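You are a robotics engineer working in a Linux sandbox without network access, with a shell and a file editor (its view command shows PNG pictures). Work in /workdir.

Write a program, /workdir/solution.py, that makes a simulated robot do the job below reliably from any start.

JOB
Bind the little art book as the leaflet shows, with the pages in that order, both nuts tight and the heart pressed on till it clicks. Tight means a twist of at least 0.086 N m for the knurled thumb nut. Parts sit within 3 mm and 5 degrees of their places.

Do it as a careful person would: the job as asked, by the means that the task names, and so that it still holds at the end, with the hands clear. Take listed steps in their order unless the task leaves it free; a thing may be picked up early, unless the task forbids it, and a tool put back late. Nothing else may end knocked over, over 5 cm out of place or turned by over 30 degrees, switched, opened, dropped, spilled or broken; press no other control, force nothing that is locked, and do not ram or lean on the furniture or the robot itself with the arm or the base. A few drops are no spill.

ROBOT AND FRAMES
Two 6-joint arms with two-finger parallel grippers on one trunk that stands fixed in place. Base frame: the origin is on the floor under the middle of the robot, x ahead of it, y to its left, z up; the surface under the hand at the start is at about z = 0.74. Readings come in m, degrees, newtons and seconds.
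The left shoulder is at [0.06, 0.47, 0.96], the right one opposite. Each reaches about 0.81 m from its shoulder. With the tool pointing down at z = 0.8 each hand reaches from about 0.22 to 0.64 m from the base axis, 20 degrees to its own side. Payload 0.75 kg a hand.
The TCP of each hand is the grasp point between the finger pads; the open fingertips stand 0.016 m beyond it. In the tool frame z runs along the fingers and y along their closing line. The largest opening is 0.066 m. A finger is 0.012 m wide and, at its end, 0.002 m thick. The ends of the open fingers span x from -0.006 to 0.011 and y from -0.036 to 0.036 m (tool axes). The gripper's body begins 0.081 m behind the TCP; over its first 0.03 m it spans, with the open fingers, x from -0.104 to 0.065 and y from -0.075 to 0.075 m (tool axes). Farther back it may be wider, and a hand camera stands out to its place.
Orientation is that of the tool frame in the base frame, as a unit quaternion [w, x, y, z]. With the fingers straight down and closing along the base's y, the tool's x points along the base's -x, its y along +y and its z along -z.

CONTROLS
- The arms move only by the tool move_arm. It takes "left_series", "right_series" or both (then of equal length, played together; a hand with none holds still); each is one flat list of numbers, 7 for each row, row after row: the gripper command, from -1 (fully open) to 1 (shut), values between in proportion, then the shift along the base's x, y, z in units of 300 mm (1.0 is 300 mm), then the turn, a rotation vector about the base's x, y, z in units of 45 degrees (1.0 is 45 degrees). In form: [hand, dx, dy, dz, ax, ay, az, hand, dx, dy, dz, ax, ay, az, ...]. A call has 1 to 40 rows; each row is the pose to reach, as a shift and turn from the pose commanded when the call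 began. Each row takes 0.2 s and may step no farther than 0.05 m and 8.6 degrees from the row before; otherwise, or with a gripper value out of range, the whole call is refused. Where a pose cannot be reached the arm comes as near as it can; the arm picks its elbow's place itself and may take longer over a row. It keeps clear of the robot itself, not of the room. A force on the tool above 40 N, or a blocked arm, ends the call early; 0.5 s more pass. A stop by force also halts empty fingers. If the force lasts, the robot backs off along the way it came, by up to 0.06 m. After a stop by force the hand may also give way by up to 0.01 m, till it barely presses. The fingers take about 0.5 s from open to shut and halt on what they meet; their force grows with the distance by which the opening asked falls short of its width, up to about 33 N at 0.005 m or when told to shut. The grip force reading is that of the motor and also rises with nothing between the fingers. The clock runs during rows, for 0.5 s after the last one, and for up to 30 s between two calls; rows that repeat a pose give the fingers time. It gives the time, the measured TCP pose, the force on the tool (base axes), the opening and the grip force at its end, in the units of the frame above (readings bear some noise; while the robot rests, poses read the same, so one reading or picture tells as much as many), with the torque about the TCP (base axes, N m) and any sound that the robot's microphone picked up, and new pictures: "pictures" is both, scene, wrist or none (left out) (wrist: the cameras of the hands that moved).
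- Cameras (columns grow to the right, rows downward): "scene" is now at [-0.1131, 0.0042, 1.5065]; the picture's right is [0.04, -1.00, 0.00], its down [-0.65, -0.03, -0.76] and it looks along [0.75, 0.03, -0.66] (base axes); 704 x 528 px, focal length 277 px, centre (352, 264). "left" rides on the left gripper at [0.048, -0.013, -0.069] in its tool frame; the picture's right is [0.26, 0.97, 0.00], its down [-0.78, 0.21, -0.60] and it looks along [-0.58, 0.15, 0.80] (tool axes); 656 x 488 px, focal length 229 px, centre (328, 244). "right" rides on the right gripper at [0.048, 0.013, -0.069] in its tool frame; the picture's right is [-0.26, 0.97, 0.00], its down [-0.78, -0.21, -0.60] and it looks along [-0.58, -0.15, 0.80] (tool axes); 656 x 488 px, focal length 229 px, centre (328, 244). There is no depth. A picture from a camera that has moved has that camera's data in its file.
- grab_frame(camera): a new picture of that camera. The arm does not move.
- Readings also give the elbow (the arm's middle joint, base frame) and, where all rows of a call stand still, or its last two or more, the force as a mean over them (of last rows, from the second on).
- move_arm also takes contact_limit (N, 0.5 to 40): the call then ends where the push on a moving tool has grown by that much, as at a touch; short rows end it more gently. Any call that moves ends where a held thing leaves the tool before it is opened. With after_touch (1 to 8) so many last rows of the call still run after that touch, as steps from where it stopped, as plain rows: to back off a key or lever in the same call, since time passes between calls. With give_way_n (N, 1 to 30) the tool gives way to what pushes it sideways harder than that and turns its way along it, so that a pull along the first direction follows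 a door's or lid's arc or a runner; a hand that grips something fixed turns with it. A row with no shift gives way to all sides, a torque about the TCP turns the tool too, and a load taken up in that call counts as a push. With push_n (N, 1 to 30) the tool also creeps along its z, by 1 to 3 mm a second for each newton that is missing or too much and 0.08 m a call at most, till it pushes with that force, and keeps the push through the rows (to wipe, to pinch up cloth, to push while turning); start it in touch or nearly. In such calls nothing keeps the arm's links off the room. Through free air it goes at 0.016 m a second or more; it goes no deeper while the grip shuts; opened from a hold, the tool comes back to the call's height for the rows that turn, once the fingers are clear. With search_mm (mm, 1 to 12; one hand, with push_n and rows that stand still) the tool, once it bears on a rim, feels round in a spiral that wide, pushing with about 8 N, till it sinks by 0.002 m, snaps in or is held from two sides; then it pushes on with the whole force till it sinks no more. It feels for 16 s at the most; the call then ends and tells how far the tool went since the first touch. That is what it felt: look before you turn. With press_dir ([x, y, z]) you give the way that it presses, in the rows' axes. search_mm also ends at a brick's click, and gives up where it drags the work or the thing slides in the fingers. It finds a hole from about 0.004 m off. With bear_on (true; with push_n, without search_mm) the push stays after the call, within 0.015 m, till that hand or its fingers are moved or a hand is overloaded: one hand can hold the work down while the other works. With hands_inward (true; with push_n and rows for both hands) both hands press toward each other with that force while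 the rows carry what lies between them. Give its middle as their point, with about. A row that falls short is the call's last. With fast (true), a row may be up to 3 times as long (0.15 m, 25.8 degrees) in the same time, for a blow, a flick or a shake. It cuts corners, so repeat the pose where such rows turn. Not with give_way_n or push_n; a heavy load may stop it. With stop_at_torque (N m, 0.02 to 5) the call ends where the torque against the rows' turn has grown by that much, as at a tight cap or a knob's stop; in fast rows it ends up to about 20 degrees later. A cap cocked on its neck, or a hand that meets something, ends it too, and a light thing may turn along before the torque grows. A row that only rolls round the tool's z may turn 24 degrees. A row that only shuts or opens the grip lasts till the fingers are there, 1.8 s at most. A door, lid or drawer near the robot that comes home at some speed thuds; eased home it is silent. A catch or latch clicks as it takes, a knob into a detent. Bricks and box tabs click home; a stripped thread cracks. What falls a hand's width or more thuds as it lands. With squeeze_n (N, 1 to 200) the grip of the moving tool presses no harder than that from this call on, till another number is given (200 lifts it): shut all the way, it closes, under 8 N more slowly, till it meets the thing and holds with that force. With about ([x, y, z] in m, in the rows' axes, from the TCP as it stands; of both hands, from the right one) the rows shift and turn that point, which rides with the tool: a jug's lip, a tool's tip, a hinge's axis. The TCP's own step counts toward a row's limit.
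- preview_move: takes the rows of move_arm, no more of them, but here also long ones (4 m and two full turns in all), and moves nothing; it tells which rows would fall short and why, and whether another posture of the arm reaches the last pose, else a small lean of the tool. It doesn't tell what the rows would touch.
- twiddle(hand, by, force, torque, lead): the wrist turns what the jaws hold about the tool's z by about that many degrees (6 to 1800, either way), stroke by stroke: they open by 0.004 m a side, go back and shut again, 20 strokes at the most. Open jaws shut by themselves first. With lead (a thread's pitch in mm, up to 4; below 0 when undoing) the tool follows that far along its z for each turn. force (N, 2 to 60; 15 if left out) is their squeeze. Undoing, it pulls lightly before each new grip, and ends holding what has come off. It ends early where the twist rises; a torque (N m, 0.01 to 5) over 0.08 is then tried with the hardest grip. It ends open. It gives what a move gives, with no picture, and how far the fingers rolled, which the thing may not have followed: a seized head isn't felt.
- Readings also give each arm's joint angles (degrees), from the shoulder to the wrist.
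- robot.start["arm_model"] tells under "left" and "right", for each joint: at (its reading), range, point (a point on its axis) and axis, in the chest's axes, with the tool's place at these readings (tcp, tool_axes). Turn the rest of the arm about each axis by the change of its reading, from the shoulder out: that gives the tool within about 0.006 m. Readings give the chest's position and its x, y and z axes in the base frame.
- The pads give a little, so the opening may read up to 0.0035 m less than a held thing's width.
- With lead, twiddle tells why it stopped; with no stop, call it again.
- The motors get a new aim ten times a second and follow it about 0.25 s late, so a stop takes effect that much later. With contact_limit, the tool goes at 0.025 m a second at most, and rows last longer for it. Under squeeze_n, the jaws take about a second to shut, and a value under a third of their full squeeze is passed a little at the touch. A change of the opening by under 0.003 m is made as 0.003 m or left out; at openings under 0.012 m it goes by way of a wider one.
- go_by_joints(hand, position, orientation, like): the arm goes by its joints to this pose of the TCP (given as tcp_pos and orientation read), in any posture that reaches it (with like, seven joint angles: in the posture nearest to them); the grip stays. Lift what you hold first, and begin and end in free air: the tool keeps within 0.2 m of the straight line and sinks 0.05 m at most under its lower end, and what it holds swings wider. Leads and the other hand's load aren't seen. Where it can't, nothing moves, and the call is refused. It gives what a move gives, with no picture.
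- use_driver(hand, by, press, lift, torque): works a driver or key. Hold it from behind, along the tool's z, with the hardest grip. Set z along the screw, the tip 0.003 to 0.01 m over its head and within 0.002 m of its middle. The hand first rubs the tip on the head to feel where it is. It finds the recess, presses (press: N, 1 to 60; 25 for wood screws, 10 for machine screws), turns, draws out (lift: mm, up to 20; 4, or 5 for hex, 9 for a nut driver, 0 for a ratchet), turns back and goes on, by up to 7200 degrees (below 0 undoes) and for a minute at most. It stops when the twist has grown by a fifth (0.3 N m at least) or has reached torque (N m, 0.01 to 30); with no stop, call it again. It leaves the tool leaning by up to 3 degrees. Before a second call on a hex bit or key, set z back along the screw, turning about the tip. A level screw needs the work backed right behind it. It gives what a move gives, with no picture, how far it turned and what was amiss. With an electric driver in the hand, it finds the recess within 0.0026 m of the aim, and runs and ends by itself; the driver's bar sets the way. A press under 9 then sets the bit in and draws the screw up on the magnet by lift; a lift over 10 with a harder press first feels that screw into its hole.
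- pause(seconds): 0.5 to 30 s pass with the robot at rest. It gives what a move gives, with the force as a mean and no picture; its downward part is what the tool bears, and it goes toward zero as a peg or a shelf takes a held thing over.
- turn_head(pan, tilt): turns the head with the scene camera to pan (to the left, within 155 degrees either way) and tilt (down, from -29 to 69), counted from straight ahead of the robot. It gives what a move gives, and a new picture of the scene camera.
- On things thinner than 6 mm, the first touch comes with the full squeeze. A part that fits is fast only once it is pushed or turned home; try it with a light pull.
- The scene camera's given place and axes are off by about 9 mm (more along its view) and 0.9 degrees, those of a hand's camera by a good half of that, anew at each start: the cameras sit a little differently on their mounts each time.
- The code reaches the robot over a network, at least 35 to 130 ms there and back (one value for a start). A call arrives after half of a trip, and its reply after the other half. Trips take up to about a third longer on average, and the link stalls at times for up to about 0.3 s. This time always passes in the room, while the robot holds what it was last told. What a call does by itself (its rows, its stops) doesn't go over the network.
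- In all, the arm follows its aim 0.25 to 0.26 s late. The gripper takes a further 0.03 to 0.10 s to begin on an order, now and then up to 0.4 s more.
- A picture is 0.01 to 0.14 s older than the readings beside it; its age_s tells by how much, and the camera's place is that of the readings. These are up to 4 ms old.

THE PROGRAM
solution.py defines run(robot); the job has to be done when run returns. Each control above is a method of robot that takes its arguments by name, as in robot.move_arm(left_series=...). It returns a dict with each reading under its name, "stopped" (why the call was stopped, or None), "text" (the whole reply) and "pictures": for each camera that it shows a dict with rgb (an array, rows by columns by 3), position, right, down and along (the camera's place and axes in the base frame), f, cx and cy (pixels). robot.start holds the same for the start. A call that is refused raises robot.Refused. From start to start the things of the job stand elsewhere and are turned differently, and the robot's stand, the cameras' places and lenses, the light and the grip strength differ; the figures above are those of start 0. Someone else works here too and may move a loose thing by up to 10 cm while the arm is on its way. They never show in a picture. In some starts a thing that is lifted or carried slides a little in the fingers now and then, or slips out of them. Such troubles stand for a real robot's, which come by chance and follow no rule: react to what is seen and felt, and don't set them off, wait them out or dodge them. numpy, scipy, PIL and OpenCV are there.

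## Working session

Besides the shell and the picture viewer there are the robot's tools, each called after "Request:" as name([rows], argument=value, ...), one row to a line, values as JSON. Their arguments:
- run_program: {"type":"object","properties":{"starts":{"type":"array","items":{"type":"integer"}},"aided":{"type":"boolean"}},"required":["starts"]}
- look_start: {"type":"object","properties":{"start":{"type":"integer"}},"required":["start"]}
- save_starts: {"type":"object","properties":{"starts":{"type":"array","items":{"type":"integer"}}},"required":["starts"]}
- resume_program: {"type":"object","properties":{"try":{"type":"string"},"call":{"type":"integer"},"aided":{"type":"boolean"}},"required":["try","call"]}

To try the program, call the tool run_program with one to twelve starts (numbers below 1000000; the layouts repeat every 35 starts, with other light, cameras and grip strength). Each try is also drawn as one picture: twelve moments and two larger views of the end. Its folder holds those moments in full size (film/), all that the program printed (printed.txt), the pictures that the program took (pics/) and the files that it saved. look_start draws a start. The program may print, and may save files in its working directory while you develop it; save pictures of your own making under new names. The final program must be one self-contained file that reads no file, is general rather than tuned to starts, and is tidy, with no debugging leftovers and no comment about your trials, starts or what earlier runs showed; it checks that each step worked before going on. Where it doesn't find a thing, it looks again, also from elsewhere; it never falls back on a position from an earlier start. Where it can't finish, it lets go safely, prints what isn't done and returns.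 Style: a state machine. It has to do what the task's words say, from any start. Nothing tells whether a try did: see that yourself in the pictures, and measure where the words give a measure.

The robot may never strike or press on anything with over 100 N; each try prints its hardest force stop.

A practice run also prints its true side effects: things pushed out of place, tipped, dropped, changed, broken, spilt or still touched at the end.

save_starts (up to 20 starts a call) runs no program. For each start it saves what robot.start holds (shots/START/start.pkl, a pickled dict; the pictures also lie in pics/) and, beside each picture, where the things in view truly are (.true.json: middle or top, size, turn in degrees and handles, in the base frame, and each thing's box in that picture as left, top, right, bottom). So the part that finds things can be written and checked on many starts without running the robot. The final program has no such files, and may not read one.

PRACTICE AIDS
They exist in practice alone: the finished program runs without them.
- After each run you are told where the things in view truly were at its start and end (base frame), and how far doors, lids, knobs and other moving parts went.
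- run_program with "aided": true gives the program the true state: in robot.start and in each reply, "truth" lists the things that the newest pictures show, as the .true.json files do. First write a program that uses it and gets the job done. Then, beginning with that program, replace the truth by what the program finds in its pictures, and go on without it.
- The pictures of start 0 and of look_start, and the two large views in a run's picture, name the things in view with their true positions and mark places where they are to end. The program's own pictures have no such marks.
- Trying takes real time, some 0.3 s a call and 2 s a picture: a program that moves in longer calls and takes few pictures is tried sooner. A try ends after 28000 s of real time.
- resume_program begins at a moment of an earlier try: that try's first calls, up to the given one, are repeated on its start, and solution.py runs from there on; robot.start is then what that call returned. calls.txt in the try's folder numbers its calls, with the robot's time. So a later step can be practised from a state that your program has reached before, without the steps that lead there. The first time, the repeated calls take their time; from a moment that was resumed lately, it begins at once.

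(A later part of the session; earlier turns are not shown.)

```bash
cd /workdir; for s in 0 10 19 7 15; do echo == $s; grep -v "  home \|homed\|examine\|^@" runs/040_start$s/notes.txt | awk '/PLAN nut.*direct/{p=1} /started/{p=0; print "--"} p' | grep -v "lifted\|gripped\|beside" | awk '/probe/{last=$0; n++; next} {if(last) print n, last; last=""; n=0; print}' | cut -c1-120; done
```

```text
== 0
PLAN nut left direct [524.49 217.26 757.32] [448.85 187.06 813.  ] 0.0
  seen [0.27 1.72 0.41] [1.87 0.86 0.  ]
  sunk 0.44 [ 0.9  -0.49 -0.44]
  in hand 14 0.78 [-1.72  0.27 -0.78 -0.    0.   -0.  ]
  in hand 16 0.89 [-1.64  0.2  -0.89 -0.   -0.   -0.  ]
  book 1 40 0.98 [ 0.54 -0.86 -2.13] [ 0.78  1.05 -0.95]
  posts [0.47] [ 0.04 -0.01  0.26] -0.06
10   probe -4.4 0 [-3.59 -0.75 -0.18] 3.85 [-0.3 -0.6  6.6]
SETBACK SCREW Setback('the nut does not go over the post') 
  in hand 12 0.67 [-1.5   0.3  -1.25 -0.    0.   -0.  ]
  in hand 16 0.89 [-1.52  0.18 -1.24 -0.    0.   -0.  ]
  book 1 40 0.98 [ 2.02 -1.2  -1.57] [ 0.62  0.5  -0.71]
  posts [0.53] [0.39 0.49 0.22] -0.35
9   probe 4.4 0 [ 3.95 -0.56  1.8 ] 3.19 [-1.3  0.1  8.2]
--
PLAN nut left direct [524.63 175.07 757.32] [450.82 114.91 813.  ] 0.08
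  seen [0.62 1.09 0.16] [ 0.97 -1.24 -0.  ]
  sunk -0.64 [ 0.31 -0.01  0.64]
  in hand 16 0.84 [-0.63  0.33 -0.51 -0.   -0.   -0.  ]
  in hand 13 0.72 [-0.69 -0.08 -0.33 -0.    0.    0.  ]
  book 1 33 0.89 [ 0.14 -0.05 -1.63] [-0.84  2.39 -0.17]
  posts [0.53] [0.64 0.07 0.16] 0.47
2   probe 0 0 [ 0.79 -0.43  1.83] 3.26 [ 0.9 -1.8  9. ]
--
== 10
PLAN nut left direct [371.14 116.04 757.2 ] [332.14  95.77 813.  ] 0.01
  seen [-0.52  0.05  0.71] [-3.04 -1.94 -0.  ]
  sunk 0.26 [ 0.19 -0.33 -0.26]
  in hand 17 0.94 [-0.5  -0.08  1.32  0.   -0.    0.  ]
  in hand 14 0.78 [ 0.25 -0.37 -0.    0.    0.    0.  ]
  book 1 42 1.0 [-0.25 -1.31 -0.3 ] [ 0.67 -0.99 -0.58]
  posts [0.88] [-0.57  0.82  0.14] 0.43
3   probe 2.2 0 [ 2.13 -0.87  1.94] 3.62 [-0.4  2.2  8.6]
--
PLAN nut left direct [346.28 -33.23 757.2 ] [321.29  24.64 813.  ] 0.48
  seen [ 3.21 -1.07  0.58] [-4.1   1.68  0.  ]
  sunk -1.46 [ 1.2  -1.43  1.46]
  in hand 14 0.82 [ 0.3  -0.05 -1.86  0.   -0.   -0.  ]
  in hand 14 0.82 [ 1.62 -0.27 -2.28  0.   -0.   -0.  ]
  book 1 31 0.79 [-1.42 -0.36 -0.62] [-1.17 -0.14 -1.91]
  posts [0.65] [ 0.2  -0.69  0.17] 0.21
9   probe 4.4 0 [3.52 0.93 1.82] 3.29 [ 0.8 -0.2  6.7]
--
== 19
PLAN nut left direct [282.16 248.9  758.03] [400.68 297.04 813.  ] 0.01
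  seen [ 0.18 -0.17 -0.48] [-1.42  3.16  0.  ]
  sunk 0.29 [ 0.23 -0.45 -0.29]
  in hand 14 0.88 [ 0.39 -0.01 -0.37  0.   -0.   -0.  ]
  in hand 16 1.0 [ 0.31 -0.09 -0.35  0.    0.   -0.  ]
  book 1 58 1.0 [ 0.69  0.27 -0.99] [ 0.11  0.73 -0.11]
  posts [0.59] [-0.53 -0.16  0.25] 0.45
2   probe 0 0 [-0.04 -0.59  2.2 ] 4.17 [-2.1  1.6 10. ]
--
PLAN nut left direct [442.8  201.44 757.35] [401.25 216.46 813.  ] 0.0
  seen [ 0.34 -0.42 -0.09] [-0.18 -0.25  0.  ]
  sunk -1.19 [ 1.26 -0.46  1.19]
  in hand 17 0.94 [-1.11  0.12 -1.43 -0.   -0.   -0.  ]
  in hand 16 0.89 [-0.48 -0.09 -2.53  0.   -0.    0.  ]
  book 1 38 0.97 [ 1.43 -0.14  0.45] [-1.44  0.86  0.23]
  posts [0.35] [0.06 0.34 0.13] 0.05
10   probe -4.4 0 [-2.92 -0.58 -0.11] 3.47 [-2.2  1.2  7.9]
SETBACK SCREW Setback('the nut does not go over the post') 
  in hand 15 0.88 [-0.35 -0.38 -2.96  0.    0.    0.  ]
  in hand 17 1.0 [-0.14 -0.31 -3.22  0.   -0.    0.  ]
  book 1 39 1.0 [ 2.65 -2.29 -1.89] [-1.32  2.9   0.9 ]
  posts [0.65] [-0.46 -0.02  0.22] -0.39
2   probe 0 0 [1.4  0.3  2.09] 3.95 [-0.8  1.3  9.5]
--
== 7
PLAN nut left direct [449.7  221.06 757.91] [363.47 311.52 813.  ] 0.01
  seen [ 0.11  0.07 -2.37] [-0.94 -4.79 -0.  ]
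  sunk -0.63 [1.71 0.45 0.63]
  in hand 18 1.0 [-1.96  0.32 -0.85 -0.   -0.   -0.  ]
  in hand 16 0.89 [-1.48  0.03 -1.79  0.   -0.   -0.  ]
  book 1 39 0.93 [-0.4   0.06 -1.48] [-0.06  0.04  0.31]
  posts [0.29] [ 0.67 -0.5   0.08] -0.32
4   probe -2.2 0 [-1.38 -2.04  1.68] 4.37 [-3.   2.4 11.9]
--
PLAN nut left direct [408.61 280.75 757.2 ] [378.36 242.22 813.  ] 0.01
  seen [-1.13  0.49 -0.85] [-2.86 -8.61  0.  ]
  sunk 0.32 [-0.41  0.65 -0.32]
  in hand 16 0.94 [ 0.27  0.22  0.51 -0.   -0.   -0.  ]
  in hand 15 0.88 [ 1.38 -0.14 -1.84  0.    0.   -0.  ]
  book 1 38 0.97 [-5.15 -0.43 -2.5 ] [-1.28  1.   -1.96]
  posts [0.71] [ 0.92 -0.97 -0.1 ] 0.49
2   probe 0 0 [ 0.76 -1.5   1.81] 4.28 [-0.5  1.1  8.9]
--
== 15
PLAN nut left direct [476.59 319.82 757.32] [293.75 121.19 813.  ] 0.0
  seen [-0.35 -0.11 -0.35] [ 0.79 -1.66 -0.  ]
  sunk -0.39 [ 0.31 -0.72  0.39]
   STOPPED stopped in row 4 (left hand): the held thing left the tool; the commanded pose is now the measured one []
SETBACK PICK Setback('a move was cut short: stopped in row 4 (left hand): the held thing left the tool; the commanded po
  searched 0.12 5 []
  located [-0.45 -1.43 -1.34] [ 0.07  0.4  -0.77]
PLAN nut left direct [474.68 320.73 756.93] [293.79 119.77 813.  ] 0.0
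  seen [-0.34  0.01  0.33] [ 1.51 -0.19  0.  ]
  sunk 0.2 [ 0.21 -0.92 -0.2 ]
  in hand 14 0.78 [ 0.59 -0.09 -0.37  0.   -0.   -0.  ]
  in hand 14 0.78 [ 1.01 -0.25 -0.89  0.   -0.   -0.  ]
  book 1 40 0.91 [ 0.59 -0.14 -0.19] [ 0.07 -0.63 -0.04]
  posts [0.59] [0.29 0.15 0.03] -0.24
2   probe 0 0 [-0.29  0.11  2.06] 4.31 [-1.8  3.1  9.5]
--
PLAN nut left direct [309.09 191.33 757.14] [277.65  55.2  813.  ] 0.0
  seen [ 0.47 -0.01  0.11] [-0.19  2.07 -0.  ]
  sunk -0.79 [ 0.62 -0.2   0.79]
  in hand 17 0.94 [-0.74  0.12 -0.52 -0.   -0.   -0.  ]
  in hand 15 0.88 [ 0.16 -0.   -2.04  0.   -0.    0.  ]
  book 1 37 0.92 [ 0.33 -0.62 -1.19] [-0.81  0.41 -0.4 ]
  posts [0.71] [ 0.25 -0.11  0.26] 0.19
3   probe 2.2 0 [ 2.79 -0.08  1.99] 4.1 [ 0.7  0.5 10.3]
--
```

```bash
cd /workdir; ls; wc -l src/*.py
```

```text
dev
old
pics
runs
shots
solution.py
src
start0
   425 src/a_core.py
   146 src/b_parts.py
   343 src/c_vision.py
    45 src/d_room.py
   317 src/e_work.py
   262 src/f_plan.py
   648 src/g_job.py
  2186 total
```

```bash
cd /workdir; cat src/g_job.py
```

```text
# ---------------------------------------------------------------------------------------------
# The job
# ---------------------------------------------------------------------------------------------

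class State(Enum):
    SURVEY = auto()
    PLAN = auto()
    LOOK = auto()
    SEARCH = auto()
    LOCATE = auto()
    DRAG = auto()
    PICK = auto()
    SET_DOWN = auto()
    THREAD = auto()
    SEAT = auto()
    SCREW = auto()
    TIGHTEN = auto()
    PRESS = auto()
    CHECK = auto()
    RECOVER = auto()
    FINISH = auto()
    DONE = auto()


RELEASE_HEIGHT = 3 * MM
PATIENCE = 90  # steps without a part being added to the book
# How far a held part may slide (mm) and swivel (degrees), along and about the tool's axes.
PLAY = {PAGE: (3, 0.25, 3, 0.6, 3, 0.6), NUT: (1.5, 0.25, 0.5, 0.05, 0.05, 0.05), HEART: (2, 0.25, 1, 0.6, 1.2, 3.5)}
# Where a nut is tried on its post (mm, along the tool's x and y); the first is surely beside the hole.
PROBES = (0, 5), (0, 0), (2.2, 0), (-2.2, 0), (1.1, 2), (-1.1, -2), (-1.1, 2), (1.1, -2), (4.4, 0), (-4.4, 0)
# A nut runs free for six turns and is seated after seven; it takes more where the thread catches late.
FREE_RUN, SEATED, MOST_TURNS = 2260 * DEG, 2560 * DEG, 3600 * DEG
FULL_TWIST = 0.18  # N m: what is asked for, plus the friction of the wrist and of the fingertips on the cover


class Binder(Workshop):
    """The states of the job; each does one step, checks it, and names the next state."""

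    def __init__(self, robot):
        super().__init__(robot)
        self.part = self.move = self.failed = self.trouble = None
        self.steps = self.setbacks = self.helps = self.record = 0
        self.slack = None  # the nut that is on but not yet tight
        self.turned = dict.fromkeys(self.nuts, 0.0)
        self.complaints, self.clues = [], []

    def step(self, state):
        self.steps += 1
        if len(self.seats) > self.record:
            self.record, self.steps = len(self.seats), 0
        if self.steps > PATIENCE and not self.carried or self.steps > PATIENCE + 10:
            state = State.FINISH
        try:
            return getattr(self, "do_" + state.name.lower())()
        except (Setback, self.robot.Refused, ValueError) as setback:
            log("SETBACK", state.name, repr(setback), "" if isinstance(setback, Setback) else __import__("traceback").format_exc())  #DEV
            self.setbacks += 1
            self.failed = self.failed if state is State.RECOVER else state
            return State.RECOVER

    # Finding and planning

    def do_survey(self):
        self.survey()
        log("lost", [part.name for part in self.parts if part.lost])  #DEV
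        return State.PLAN if self.back.lost else State.LOCATE

    def next_parts(self):
        """The parts of which one has to be moved next, and the places that it may go to."""
        for part in (*self.nuts, self.heart):
            if len(self.seats) < 3 and Planner(self, part).awkward():
                return [part], []
        step = gap(self.back.pose, self.site)
        if np.linalg.norm(step[:3]) > 10 * MM or np.linalg.norm(step[3:]) > 10 * DEG:
            return [self.back], [self.site]
        order = [*itertools.chain(*(([page], self.spacers) for page in self.pages)), [self.front], self.nuts, self.nuts,
                 [self.heart]]
        parts = [part for part in order[len(self.seats) - 1] if part not in self.seats]
        shape, seat = parts[0].shape, self.stack_top @ shift(z=parts[0].shape.thickness)
        if shape is NUT:
            return parts, [seat @ shift(*self.free_post) @ turn("z", yaw * DEG) for yaw in range(0, 360, 15)]
        if shape is HEART:
            return parts, [self.stack_top @ HEART_SEAT]
        return parts, [seat @ level(0, 0, RELEASE_HEIGHT, k * np.pi) for k in range(shape.symmetry)]

    @property
    def free_post(self):
        seats = [self.seats[nut][0, 3] for nut in self.nuts if nut in self.seats]
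        return POSTS[1] if seats and seats[0] < 0 else POSTS[0]

    def do_plan(self):
        self.setbacks = self.helps = 0
        for part in self.parts:
            if part.pose is None or part is self.top and part.lost:
                return self.miss(part)
        if self.slack:
            self.part = self.slack
            return State.TIGHTEN
        if not self.loose:
            return State.FINISH
        if self.loose == [self.heart] and self.clicked:
            return State.CHECK
        if self.site is None:
            self.site = choose_site(self)
            log("site", apply(self.site, BACK_COVER.middle) * 1000)  #DEV
        parts, places = self.next_parts()
        planners = [Planner(self, part) for part in parts if not part.lost]
        if not planners:
            return self.miss(parts[0])
        planners.sort(key=lambda planner: planner.starts[0][0] if planner.starts else np.inf)
        ways = (Planner.direct, Planner.by_stop, Planner.by_drag, Planner.by_clearing) if places else (Planner.aside,)
        for means, planner in itertools.product(ways, planners):
            if move := means(planner, places):
                self.move, self.part = move, move.part
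                log("PLAN", self.part.name, self.move.arm.side, means.__name__, self.part.middle * 1000, self.move.target[:3, 3] * 1000, self.move.cost)  #DEV
                return State.LOOK
        self.complaints.append(f"No hand can take the {parts[0].name} where it lies.")
        return State.FINISH

    def miss(self, part, views=()):
        """Note that a part is not where some pictures should show it, so that it is searched for."""
        self.part, self.clues, part.lost = part, list(views), True
        self.trouble = self.mat[:3, 3] if part.pose is None else part.middle
        return State.SEARCH

    def do_look(self):
        part, expected = self.part, self.part.pose
        self.take(self.move.arm)
        views = self.close_views(part.middle, expected @ self.move.hold.tool)
        pose = examine(views, part, expected)
        if pose is None:
            return self.miss(part, views)
        self.settle(part, pose)
        step = gap(expected, pose)
        log("  seen", step[:3] * 1000, step[3:] / DEG)  #DEV
        if np.linalg.norm(step[:3]) > 5 * MM or np.linalg.norm(step[3:]) > 10 * DEG:
            return State.PLAN
        return State.DRAG if self.move.way is Way.DRAG else State.PICK

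    def do_search(self):
        """Look round the place of some trouble, ever wider while the part in work is not found."""
        part, views, self.clues = self.part, self.clues, []
        for inner, outer in (0.0, 0.12), (0.12, 0.25), (0.25, 0.9):
            views += self.look_round(self.trouble, inner, outer)
            self.review(part, views, self.trouble, outer)
            log("  searched", outer, len(views), [part.name for part in self.parts if part.lost])  #DEV
            if part.lost:
                continue
            if self.over_post(part):
                self.mount(part)
                part.on_posts = True
            return State.SEAT if self.over_posts(part) else State.LOCATE
        self.complaints.append(f"The {part.name} cannot be found.")
        return State.FINISH

    def over_posts(self, part):
        """Whether a loose board lies with its holes at the posts."""
        return part.shape in BOARDS and part not in self.seats and distance(part.pose, self.back.pose) < 8 * MM

    def over_post(self, part):
        """Whether a loose nut stands with its hole at the free post."""
        return (part.shape is NUT and part not in self.seats and self.top is self.front
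                and distance(part.pose, self.back.pose @ shift(*self.free_post)) < 3 * MM)

    def book_views(self, point):
        tool = self.back.pose @ pointing((1 + self.arm.sign) * np.pi / 2, -20 * DEG)
        return self.close_views(point, tool)

    def do_locate(self):
        top = self.top
        if top.pose is None:
            return self.miss(top)
        self.take(self.best_arm(top.middle))
        views = self.book_views(top.middle)
        for guess in self.top_guesses():
            if (pose := examine(views, top, guess)) is not None:
                log("  located", gap(top.pose, pose)[:3] * 1000, gap(top.pose, pose)[3:] / DEG)  #DEV
                self.settle(top, pose)
                return State.PLAN
        return self.miss(top, views)

    # Moving parts

    def reach_round(self, tool, opening, depth):
        """Come down to a pose with the fingers open; the last stretch, of that depth, is straight."""
        arm = self.arm
        arm.set_opening(opening)
        self.travel(arm.drawn_in(shift(z=depth + 30 * MM) @ tool))
        if arm.home_in(shift(z=depth) @ tool, np.eye(4), 1.2 * MM, tries=4) > 2.5 * MM:
            raise Setback("the hand does not come to rest over the " + self.part.name)
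        return arm.sink(arm.tool[2, 3] - tool[2, 3])

    def take_hold(self):
        part, arm, hold = self.part, self.arm, self.move.hold
        short = self.reach_round(part.pose @ hold.tool, hold.opening, hold.depth + 2 * MM)
        log("  sunk", short * 1000, gap(arm.tool, part.pose @ hold.tool)[:3] * 1000)  #DEV
        if short > min(hold.depth - 1.2 * MM, 3 * MM):
            raise Setback("the fingers do not get round the " + part.name)
        if hold.width:
            arm.ease()
            arm.squeeze(15 if part.shape in BOARDS else 30)
            log("  gripped", arm.opening * 1000, arm.reply[arm.side + "_gripper_force"])  #DEV
            if not arm.grips(hold.width):
                raise Setback("the fingers have not closed on the " + part.name)

    def do_drag(self):
        part, arm, pinched = self.part, self.arm, self.move.hold.width > 0
        self.take_hold()
        way = gap(part.pose, self.move.target)[:3] * [1, 1, 0]
        part.pose, end = shift(*way) @ part.pose, shift(*way) @ arm.tool
        if pinched:
            arm.glide(end, speed=0.04)
            arm.release()
        else:
            arm.glide(shift(*way / np.linalg.norm(way) * RAKE_GAP) @ end, end, speed=0.04)
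        arm.rise(30 * MM)
        return State.PLAN

    def do_pick(self):
        part, arm, hold = self.part, self.arm, self.move.hold
        self.take_hold()
        held = inverse(arm.tool) @ part.pose
        self.carried, self.held = part, shift(y=(inverse(hold.tool) - held)[1, 3]) @ held
        self.setbacks, part.on_posts = 0, False
        arm.rise(30 * MM)
        log("  lifted", arm.opening * 1000)  #DEV
        if not arm.grips(hold.width):
            raise Setback("the " + part.name + " has stayed behind")
        return self.delivery()

    def delivery(self):
        """The state that brings the carried part to its target."""
        if self.move.way is Way.SET_DOWN or self.part is self.back:
            return State.SET_DOWN
        return {NUT: State.SCREW, HEART: State.PRESS}.get(self.part.shape, State.THREAD)

    def in_hand(self):
        """Measure how the carried part sits in the fingers. The pads centre it between them, so it
        can only slide and swivel in their plane. Returns the picture, with the part masked."""
        part, hold, view = self.carried, self.move.hold, self.snap()
        tool = view.camera @ inverse(self.arm.camera_in_tool())
        play = np.multiply(PLAY.get(part.shape, PLAY[PAGE]), [MM] * 3 + [DEG] * 3)
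        free = play > [0.3 * MM] * 3 + [1 * DEG] * 3
        held = nudge(gap(np.eye(4), self.held @ hold.tool) * free) @ inverse(hold.tool)
        pose, count, share = fit([view], part, tool @ held, play, (20, 12, 6, 3, 2), axes=inverse(held))
        log("  in hand", count, share, gap(np.eye(4), inverse(tool) @ pose @ hold.tool) / ([MM] * 3 + [DEG] * 3))  #DEV
        seen = count >= 8 and share > (0.25 if part.shape in BOARDS else 0.4)
        if not self.arm.grips(hold.width) or not seen and part.shape is not NUT:
            raise Setback("the " + part.name + " does not show in the hand")
        self.held = inverse(tool) @ pose if seen else held
        view.hide(apply(inverse(view.camera) @ tool @ self.held, part.corners()), 3)
        return view

    @property
    def load(self):
        """The pose of the carried part."""
        return self.arm.tool @ self.held

    def lower(self, z, stride=5 * MM):
        """Lower the carried part to a height. Returns by how much it has stayed above."""
        return self.arm.sink(self.load[2, 3] - z, stride)

    def let_go(self, pose):
        arm = self.arm
        arm.ease()
        arm.release()
        self.carried.pose, self.carried = pose, None
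        arm.rise(self.clear_height())

    def clear_height(self):
        """How far the hand has to rise to be clear of what it has been working on."""
        near = self.back.pose is not None and distance(self.arm.tool, self.back.pose) < 0.1
        return np.clip(near * (self.tips[2, 3] + 35 * MM - self.arm.tool[2, 3]) if near else 0, 30 * MM, 0.1)

    def do_set_down(self):
        part, arm, target = self.part, self.arm, self.move.target
        self.travel(arm.drawn_in(shift(z=35 * MM) @ target @ inverse(self.held)))
        if part is not self.back:
            with contextlib.suppress(Setback):
                self.in_hand()
        arm.home_in(shift(z=4 * MM) @ target, self.held, 2 * MM, tries=2)
        short = self.lower(target[2, 3] - 0.5 * MM)
        log("  set down", short * 1000)  #DEV
        if short > 4 * MM:
            raise Setback("something lies under the " + part.name)
        self.let_go(level(*target[:2, 3], part.lowest(target) + part.shape.thickness, yaw_of(target)))
        if self.setbacks:
            return State.SEARCH
        return State.LOCATE if part is self.back else State.PLAN

    # Boards

    def find_posts(self, view, posts=POSTS):
        """Refine the book's place by the tips of its posts. Returns their frame, or None if one does not show."""
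        spread = np.array([0.7 * MM, 0.7 * MM, 0.5 * MM, 1e-4, 1e-4, 0.8 * DEG])
        tips, _, _ = fit([view], Part("posts", Pins(posts), ()), self.tips, spread, (4, 3, 2))
        shares = [fit([view], Part("post", Pins([post]), ()), tips, spread / 100, (2,))[2] for post in posts]
        log("  posts", np.array(shares), gap(self.tips, tips)[:3] * 1000, gap(self.tips, tips)[5] / DEG)  #DEV
        if min(shares) < 0.35:
            return None
        self.place_book(tips)
        return tips

    def top_guesses(self):
        """Where the book's uppermost board may be: where it was, or turned about one of the posts."""
        angles, posts = np.array([12, -12, 24, -24, 36, -36]) * DEG, apply(self.back.pose, POSTS)
        return [self.top.pose] + [shift(*post) @ turn("z", angle) @ shift(*-post) @ self.top.pose
                                  for angle in angles for post in posts]

    def find_book(self, views):
        """Refine the book's place by its uppermost board."""
        fits = []
        for guess in self.top_guesses():
            fits.append(fit(views, self.top, guess, ANYHOW * [1, 1, 0.5, 1, 1, 1], (12, 6, 4, 2, 2)))
< truncated lines 315-346 >
...eld)[:3] * 1000, gap(goal, pose @ self.held)[5] / DEG)  #DEV
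                return self.travel(pose)
        raise Setback("the hand cannot get near the posts")

    def facing(self, pose):
        """The seat on top of the stack for the board in work, the way round that is nearest to a pose."""
        halves = round(wrap(yaw_of(pose) - yaw_of(self.back.pose)) / np.pi) * (self.part.shape.symmetry - 1)
        return level(0, 0, self.part.shape.thickness, halves * np.pi)

    def work_down(self, z, stride, wiggles):
        """Lower the carried board to a height; where it catches, bear on it lightly and wiggle it.
        Returns whether it has got there."""
        arm, angles = self.arm, [angle * DEG for angle in range(3, 3 + wiggles)]
        while (short := self.lower(z, stride)) > 1.5 * MM:
            while self.load[2, 3] - z > short - 1.2 * MM:
                log("  caught", short * 1000, gap(self.load, self.tips @ self.facing(self.move.target))[:3] * 1000, arm.force)  #DEV
                if not angles:
                    return False
                arm.bear_down(7)
                arm.wiggle(angles.pop(0))
        return True

    def do_thread(self):
        """Put a board over the tips, past the step where the posts widen, and down to the stack."""
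        arm, over = self.arm, self.facing(self.move.target)
        self.beside_posts(self.tips @ over)
        tips = self.aim_at_posts(self.in_hand())
        arm.home_in(shift(z=1.5 * MM) @ tips @ over, self.held, 0.6 * MM)
        start, lowest = (tips @ over)[2, 3], (self.stack_top @ over)[2, 3] + RELEASE_HEIGHT
        if not self.work_down(start - 4 * MM, 3 * MM, wiggles=1):
            raise Setback("the holes have missed the posts")
        if self.work_down(np.clip(lowest, start - 10 * MM, start - 8 * MM), 4 * MM, wiggles=3):
            self.work_down(lowest, 7 * MM, wiggles=2)
        if self.part is self.front:
            arm.wiggle(2.5 * DEG)  # It ends at the step, and may rest there on one side unfelt.
        log("  threaded", gap(self.stack_top @ over, self.load)[:3] * 1000, gap(self.stack_top @ over, self.load)[5] / DEG, arm.force)  #DEV
        self.place_book(self.load @ inverse(over))
        self.let_go(self.stack_top @ over)
        return State.SEAT

    def on_posts(self, views, seat):
        """Find the board in work on the posts, on its seat or caught above it; None if it is not there."""
        fits = [fit(views, self.part, shift(z=rise) @ seat, ANYHOW, (12, 8, 4, 2, 2))
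                for rise in np.arange(0, self.tips[2, 3] - seat[2, 3] + 5 * MM, 8 * MM)]
        pose, count, share = max(fits, key=lambda found: found[1])
        log("  seated", count, share, gap(seat, pose)[:3] * 1000, gap(seat, pose)[3:] / DEG)  #DEV
        there = count >= 25 and share > 0.45 and distance(pose, seat) < 8 * MM and abs(gap(seat, pose)[5]) < 8 * DEG
        return pose if there else None

    def do_seat(self):
        """Check that a board has gone all the way down the posts, and help it if it has not."""
        part, over = self.part, self.facing(self.part.pose)
        seat = self.stack_top @ over

        def down(pose):
            return (apply(pose, POSTS)[:, 2] - seat[2, 3]).max() < 2.2 * MM

        self.take(self.arm or self.best_arm(part.middle)).set_opening(FULL_OPENING)
        views = [self.snap()]
        pose = self.on_posts(views, seat)
        if pose is None or not down(pose):
            views = self.book_views(apply(seat, part.shape.middle))
            pose = self.on_posts(views, seat)
        if pose is None:
            self.helps += 1
            return self.miss(part, views) if self.helps < 3 else State.LOCATE
        if down(pose):
            self.place_book(pose @ inverse(over))
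            self.bind(part, over)
            self.find_posts(views[-1])
            return State.PLAN
        part.pose, part.lost, part.on_posts = pose, False, True
        self.helps += 1
        if self.helps > 2:
            return State.PLAN
        arm = self.touch(pose[:3, 3])
        for _ in range(2):
            arm.sink(arm.tool[2, 3] - seat[2, 3] - FINGERTIP[2] + 2 * MM)
            arm.wiggle(7 * DEG)
        arm.ease()
        arm.rise(self.clear_height())
        return State.SEAT

    def touch(self, point):
        """Bring the shut fingertips down on a point of the book. Returns the arm."""
        arm = self.take(self.best_arm(point))
        tool = turn("z", yaw_of(self.back.pose)) @ pointing((1 + arm.sign) * np.pi / 2)
        tool = shift(*point - tool[:3, :3] @ FINGERTIP) @ tool
        self.reach_round(tool, 0.0, 3 * MM)
        return arm

    # Nuts

    def feel_for_tip(self, goal):
        """Touch the post with the nut, here and there round a goal, till it sinks over the tip."""
        arm, axes = self.arm, goal @ inverse(self.held)
        for k, (x, y) in enumerate(PROBES):
            arm.home_in(shift(*axes[:2, :2] @ [x * MM, y * MM], 3 * MM) @ goal, self.held, 0.6 * MM, tries=3)
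            self.lower(goal[2, 3] - 6 * MM, 1.5 * MM)
            drop = gap(self.load, goal)[2]
            log("  probe", x, y, axes[:3, :3].T @ gap(goal, self.load)[:3] * 1000, arm.preload * 1000, arm.force)  #DEV
            if drop > 4.2 * MM:
                raise Setback("the nut has missed the post")
            if k and drop > 1.2 * MM:
                return
            goal = shift(z=-max(drop, 0) if k else -drop) @ goal
            arm.rise(8 * MM)
        raise Setback("the nut does not go over the post")

    def mount(self, nut):
        """Note that a nut is on the free post."""
        self.bind(nut, shift(*self.free_post) @ shift(z=NUT.thickness + 4 * MM))
        self.slack, self.carried = nut, None

    def do_screw(self):
        """Set a nut on its post and give it its first turn."""
        part, arm, post = self.part, self.arm, self.free_post
        seat = shift(*post) @ shift(z=NUT.thickness)
        over = inverse(self.tips) @ arm.wound_back(self.tips @ seat @ inverse(self.held)) @ self.held
        self.beside_posts(self.tips @ over, post[None])
        self.feel_for_tip(self.aim_at_posts(self.in_hand(), post[None]) @ over)
        self.mount(part)
        self.turned[part] = 0.0
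        self.light_stroke()
        log("  started", gap(self.tips @ over, self.load)[:3] * 1000)  #DEV
        arm.release()
        arm.rise(30 * MM)
        return State.PLAN

    def find_nut(self):
        """Find the nut in work on its post. Returns the point of the cover under it, or None if it has come off."""
        part = self.part
        views = self.close_views(part.middle, self.arm.wound_back(part.pose @ holds(NUT)[0].tool))
        self.find_book(views)
        pose, count, share = fit(views, part, part.pose, np.array([0.7 * MM, 0.7 * MM, 2 * MM, 1e-4, 1e-4, 1e-4]), (6, 4, 2, 2))
        log("  nut", count, share, (inverse(self.front.pose) @ pose)[:3, 3] * 1000, round(self.turned[part] / DEG))  #DEV
        if count < 12 or share < 0.4 or distance(pose, part.pose) > 2.5 * MM or min(marks_seen(views, part, pose)) < 1:
            pose = part.pose if part.on_posts else None
        return None if pose is None else np.r_[pose[:2, 3], self.front.pose[2, 3]]

    def do_tighten(self):
        """One stroke of the wrist: a light one while the nut runs free, a firm one near its seat."""
        part, hold, free = self.part, holds(NUT)[0], self.turned[self.part] + 2 * ROLL_RANGE < FREE_RUN
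        arm = self.take(self.best_arm(part.middle))
        foot = self.find_nut()
        if foot is None:
            self.slack = None
            del self.seats[part]
            return self.miss(part)
        tool = shift(*foot) @ shift(z=FINGERTIP[2] + (5.5 if free else 1.5) * MM) @ pointing(0)
        part.on_posts = False
        self.reach_round(arm.wound_back(tool), hold.opening, 4 * MM)
        arm.squeeze(200)
        if not arm.grips(hold.width):
            raise Setback("the nut is not between the fingers")
        part.on_posts = True
        if free:
            self.light_stroke()
        elif self.firm_stroke():
            self.slack = None
        elif self.turned[part] > MOST_TURNS:
            self.slack = None
            self.complaints.append("A nut is down, but has not been felt to be tight.")
        self.seats[part][2, 3] = self.seats[self.front][2, 3] + NUT.thickness + 4 * MM * max(0, 1 - self.turned[part] / SEATED)
        arm.release()
        self.dev_nut("released")  #DEV
        arm.rise(30 * MM)
        return State.PLAN if self.slack else State.LOCATE

    def light_stroke(self):
        """Turn the nut as far as the wrist goes, following it down its thread."""
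        arm, before = self.arm, self.arm.roll_left
        arm.roll(before, 12 * DEG, push_n=6, stop_at_torque=0.08)
        self.turned[self.part] += before - arm.roll_left
        arm.take_aim()

    def firm_stroke(self):
        """Hold the book down with the fingertips and turn on, bit by bit. Returns whether the nut is
        tight: it has had all its turns, and withstands the full twist while the pads slip round it."""
        arm, part, twists = self.arm, self.part, []
        arm.bear_down(22, 1.5 * MM)
        self.dev_nut("gripped")  #DEV
        while arm.roll_left > 15 * DEG and (self.turned[part] < SEATED or len(twists) < 4):
            angle = min(arm.roll_left, 45 * DEG if self.turned[part] < SEATED - 180 * DEG else 15 * DEG)
            arm.bear_down(22)
            arm.roll(angle, 5 * DEG)
            self.turned[part] += angle
            twists.append(arm.twist)
            log("  firm", round(self.turned[part] / DEG), arm.twist, arm.force, arm.opening * 1000, arm.tool[:3, 3] * 1000)  #DEV
        self.dev_nut("turned")  #DEV
        arm.bear_down(0)
        return self.turned[part] >= SEATED and np.mean(twists[-4:]) > FULL_TWIST

    def dev_nut(self, tag):  #DEV
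        arm = self.arm  #DEV
        if "truth" not in self.robot.start or self.turned[self.part] < FREE_RUN - 400 * DEG:  #DEV
            return  #DEV
        if getattr(self, "dev_away", None) != arm.side:  #DEV
            self.dev_away = arm.side  #DEV
            self.robot.turn_head(pan=150, tilt=0)  #DEV
            self.robot.grab_frame(camera=[a.side for a in self.arms if a is not arm][0])  #DEV
        t = self.robot.grab_frame(camera=arm.side).get("truth", [])  #DEV
        log("  truth", tag, [(x["name"][:5], x["yaw"], round(x["centre"][2] * 1000, 1), round(np.hypot(*(x["centre"][:2] - arm.tool[:2, 3])) * 1000)) for x in t if "front" in x["name"] or "nut" in x["name"]])  #DEV

    # The heart

    @property
    def clicked(self):
        return any(arm.clicked for arm in self.arms)

    def push_till_click(self, forces):
        """Push ever harder till the heart clicks, then take the hand off it."""
        arm = self.arm
        for force in forces:
            if not arm.clicked:
                arm.bear_down(force)
                log("  push", force, arm.force, arm.tool[:3, 3] * 1000)  #DEV
        arm.bear_down(0)
        arm.release()
        arm.rise(self.clear_height())

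    def do_press(self):
        """Set the heart on its stud and push it home, as hard as the grip on it allows."""
        arm = self.arm
        self.travel(shift(z=35 * MM) @ self.front.pose @ HEART_SEAT @ inverse(self.held))
        self.find_book([self.in_hand()])
        seat, arm.clicked = self.front.pose @ HEART_SEAT, False
        arm.home_in(shift(z=STUD[2] + 2 * MM) @ seat, self.held, 0.6 * MM)
        self.heart.pose, self.carried = seat, None
        arm.sink(self.load[2, 3] - seat[2, 3], 2 * MM)
        log("  heart", (inverse(seat) @ self.load)[:3, 3] * 1000, gap(seat, self.load)[3:] / DEG)  #DEV
        self.push_till_click((12, 18, 24))
        return State.CHECK

    def do_check(self):
        """See that the heart sits as it should. If it has not clicked, press on its top, or else take it off again."""
        part = self.part = self.heart
        self.take(self.arm or self.best_arm(self.front.middle))
        views = self.book_views(apply(self.front.pose, STUD))
        self.find_book(views)
        seat = self.front.pose @ HEART_SEAT
        pose, count, share = fit(views, part, seat, np.array([5 * MM, 5 * MM, 2 * MM, 0.02, 0.02, 0.2]), (12, 8, 4, 2, 2))
        log("  check", self.clicked, count, share, (inverse(seat) @ pose)[:3, 3] * 1000, gap(seat, pose)[3:] / DEG)  #DEV
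        if count < 15 or share < 0.4:
            for arm in self.arms:
                arm.clicked = False
            return self.miss(part, views)
        part.pose, in_place = pose, distance(pose, seat) < 3 * MM
        if self.clicked:
            self.bind(part, HEART_SEAT)
            if not in_place or abs(gap(seat, pose)[5]) > 5 * DEG:
                self.complaints.append("The heart sits askew.")
        elif in_place and not self.helps:
            self.helps += 1
            self.touch(apply(pose, HEART.middle))
            self.push_till_click((15, 22, 29, 36))
            return State.CHECK
        return State.PLAN

    # Trouble and the end

    def do_recover(self):
        """With the part still in hand: try again, then put it back, then lay it down on the spot.
        With an empty hand: get clear and look at what has happened."""
        if self.failed is State.SURVEY:
            return State.SURVEY
        arm, part = self.take(self.arm or self.arms[0]), self.carried
        if self.setbacks == 1 or part is None:
            self.trouble = arm.tool[:3, 3]
        if part and arm.grips(self.move.hold.width):
            if self.setbacks <= 3:
                arm.rise(self.clear_height())
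                if self.setbacks == 3:
                    self.move = replace(self.move, target=part.pose, way=Way.SET_DOWN)
                return self.delivery()
            self.lower(TABLE_TOP + part.shape.thickness)
        if part:
            part.pose = level(*self.load[:2, 3], MAT_TOP + part.shape.thickness, yaw_of(self.load))
            self.carried, part.lost, self.trouble = None, True, part.middle
        if arm.grip == 1:
            arm.release()
        arm.rise(self.clear_height())
        if self.part is None:
            return State.PLAN
        return State.SEAT if self.part.pose is not None and self.over_posts(self.part) else State.SEARCH

    def do_finish(self):
        with contextlib.suppress(Setback, self.robot.Refused):
            if self.carried:
                self.lower(TABLE_TOP + self.carried.shape.thickness)
                self.let_go(self.load)
            if self.arm:
                self.take(self.arm)
                self.park()
        left = [part.name for part in self.loose] + ["tightening of a nut"] * bool(self.slack)
        print(*self.complaints, "Not done: " + ", ".join(left) + "." if left else "The book is bound.")
        return State.DONE


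def run(robot):
    binder, state = Binder(robot), State.SURVEY
    while state is not State.DONE:
        state = binder.step(state)
```

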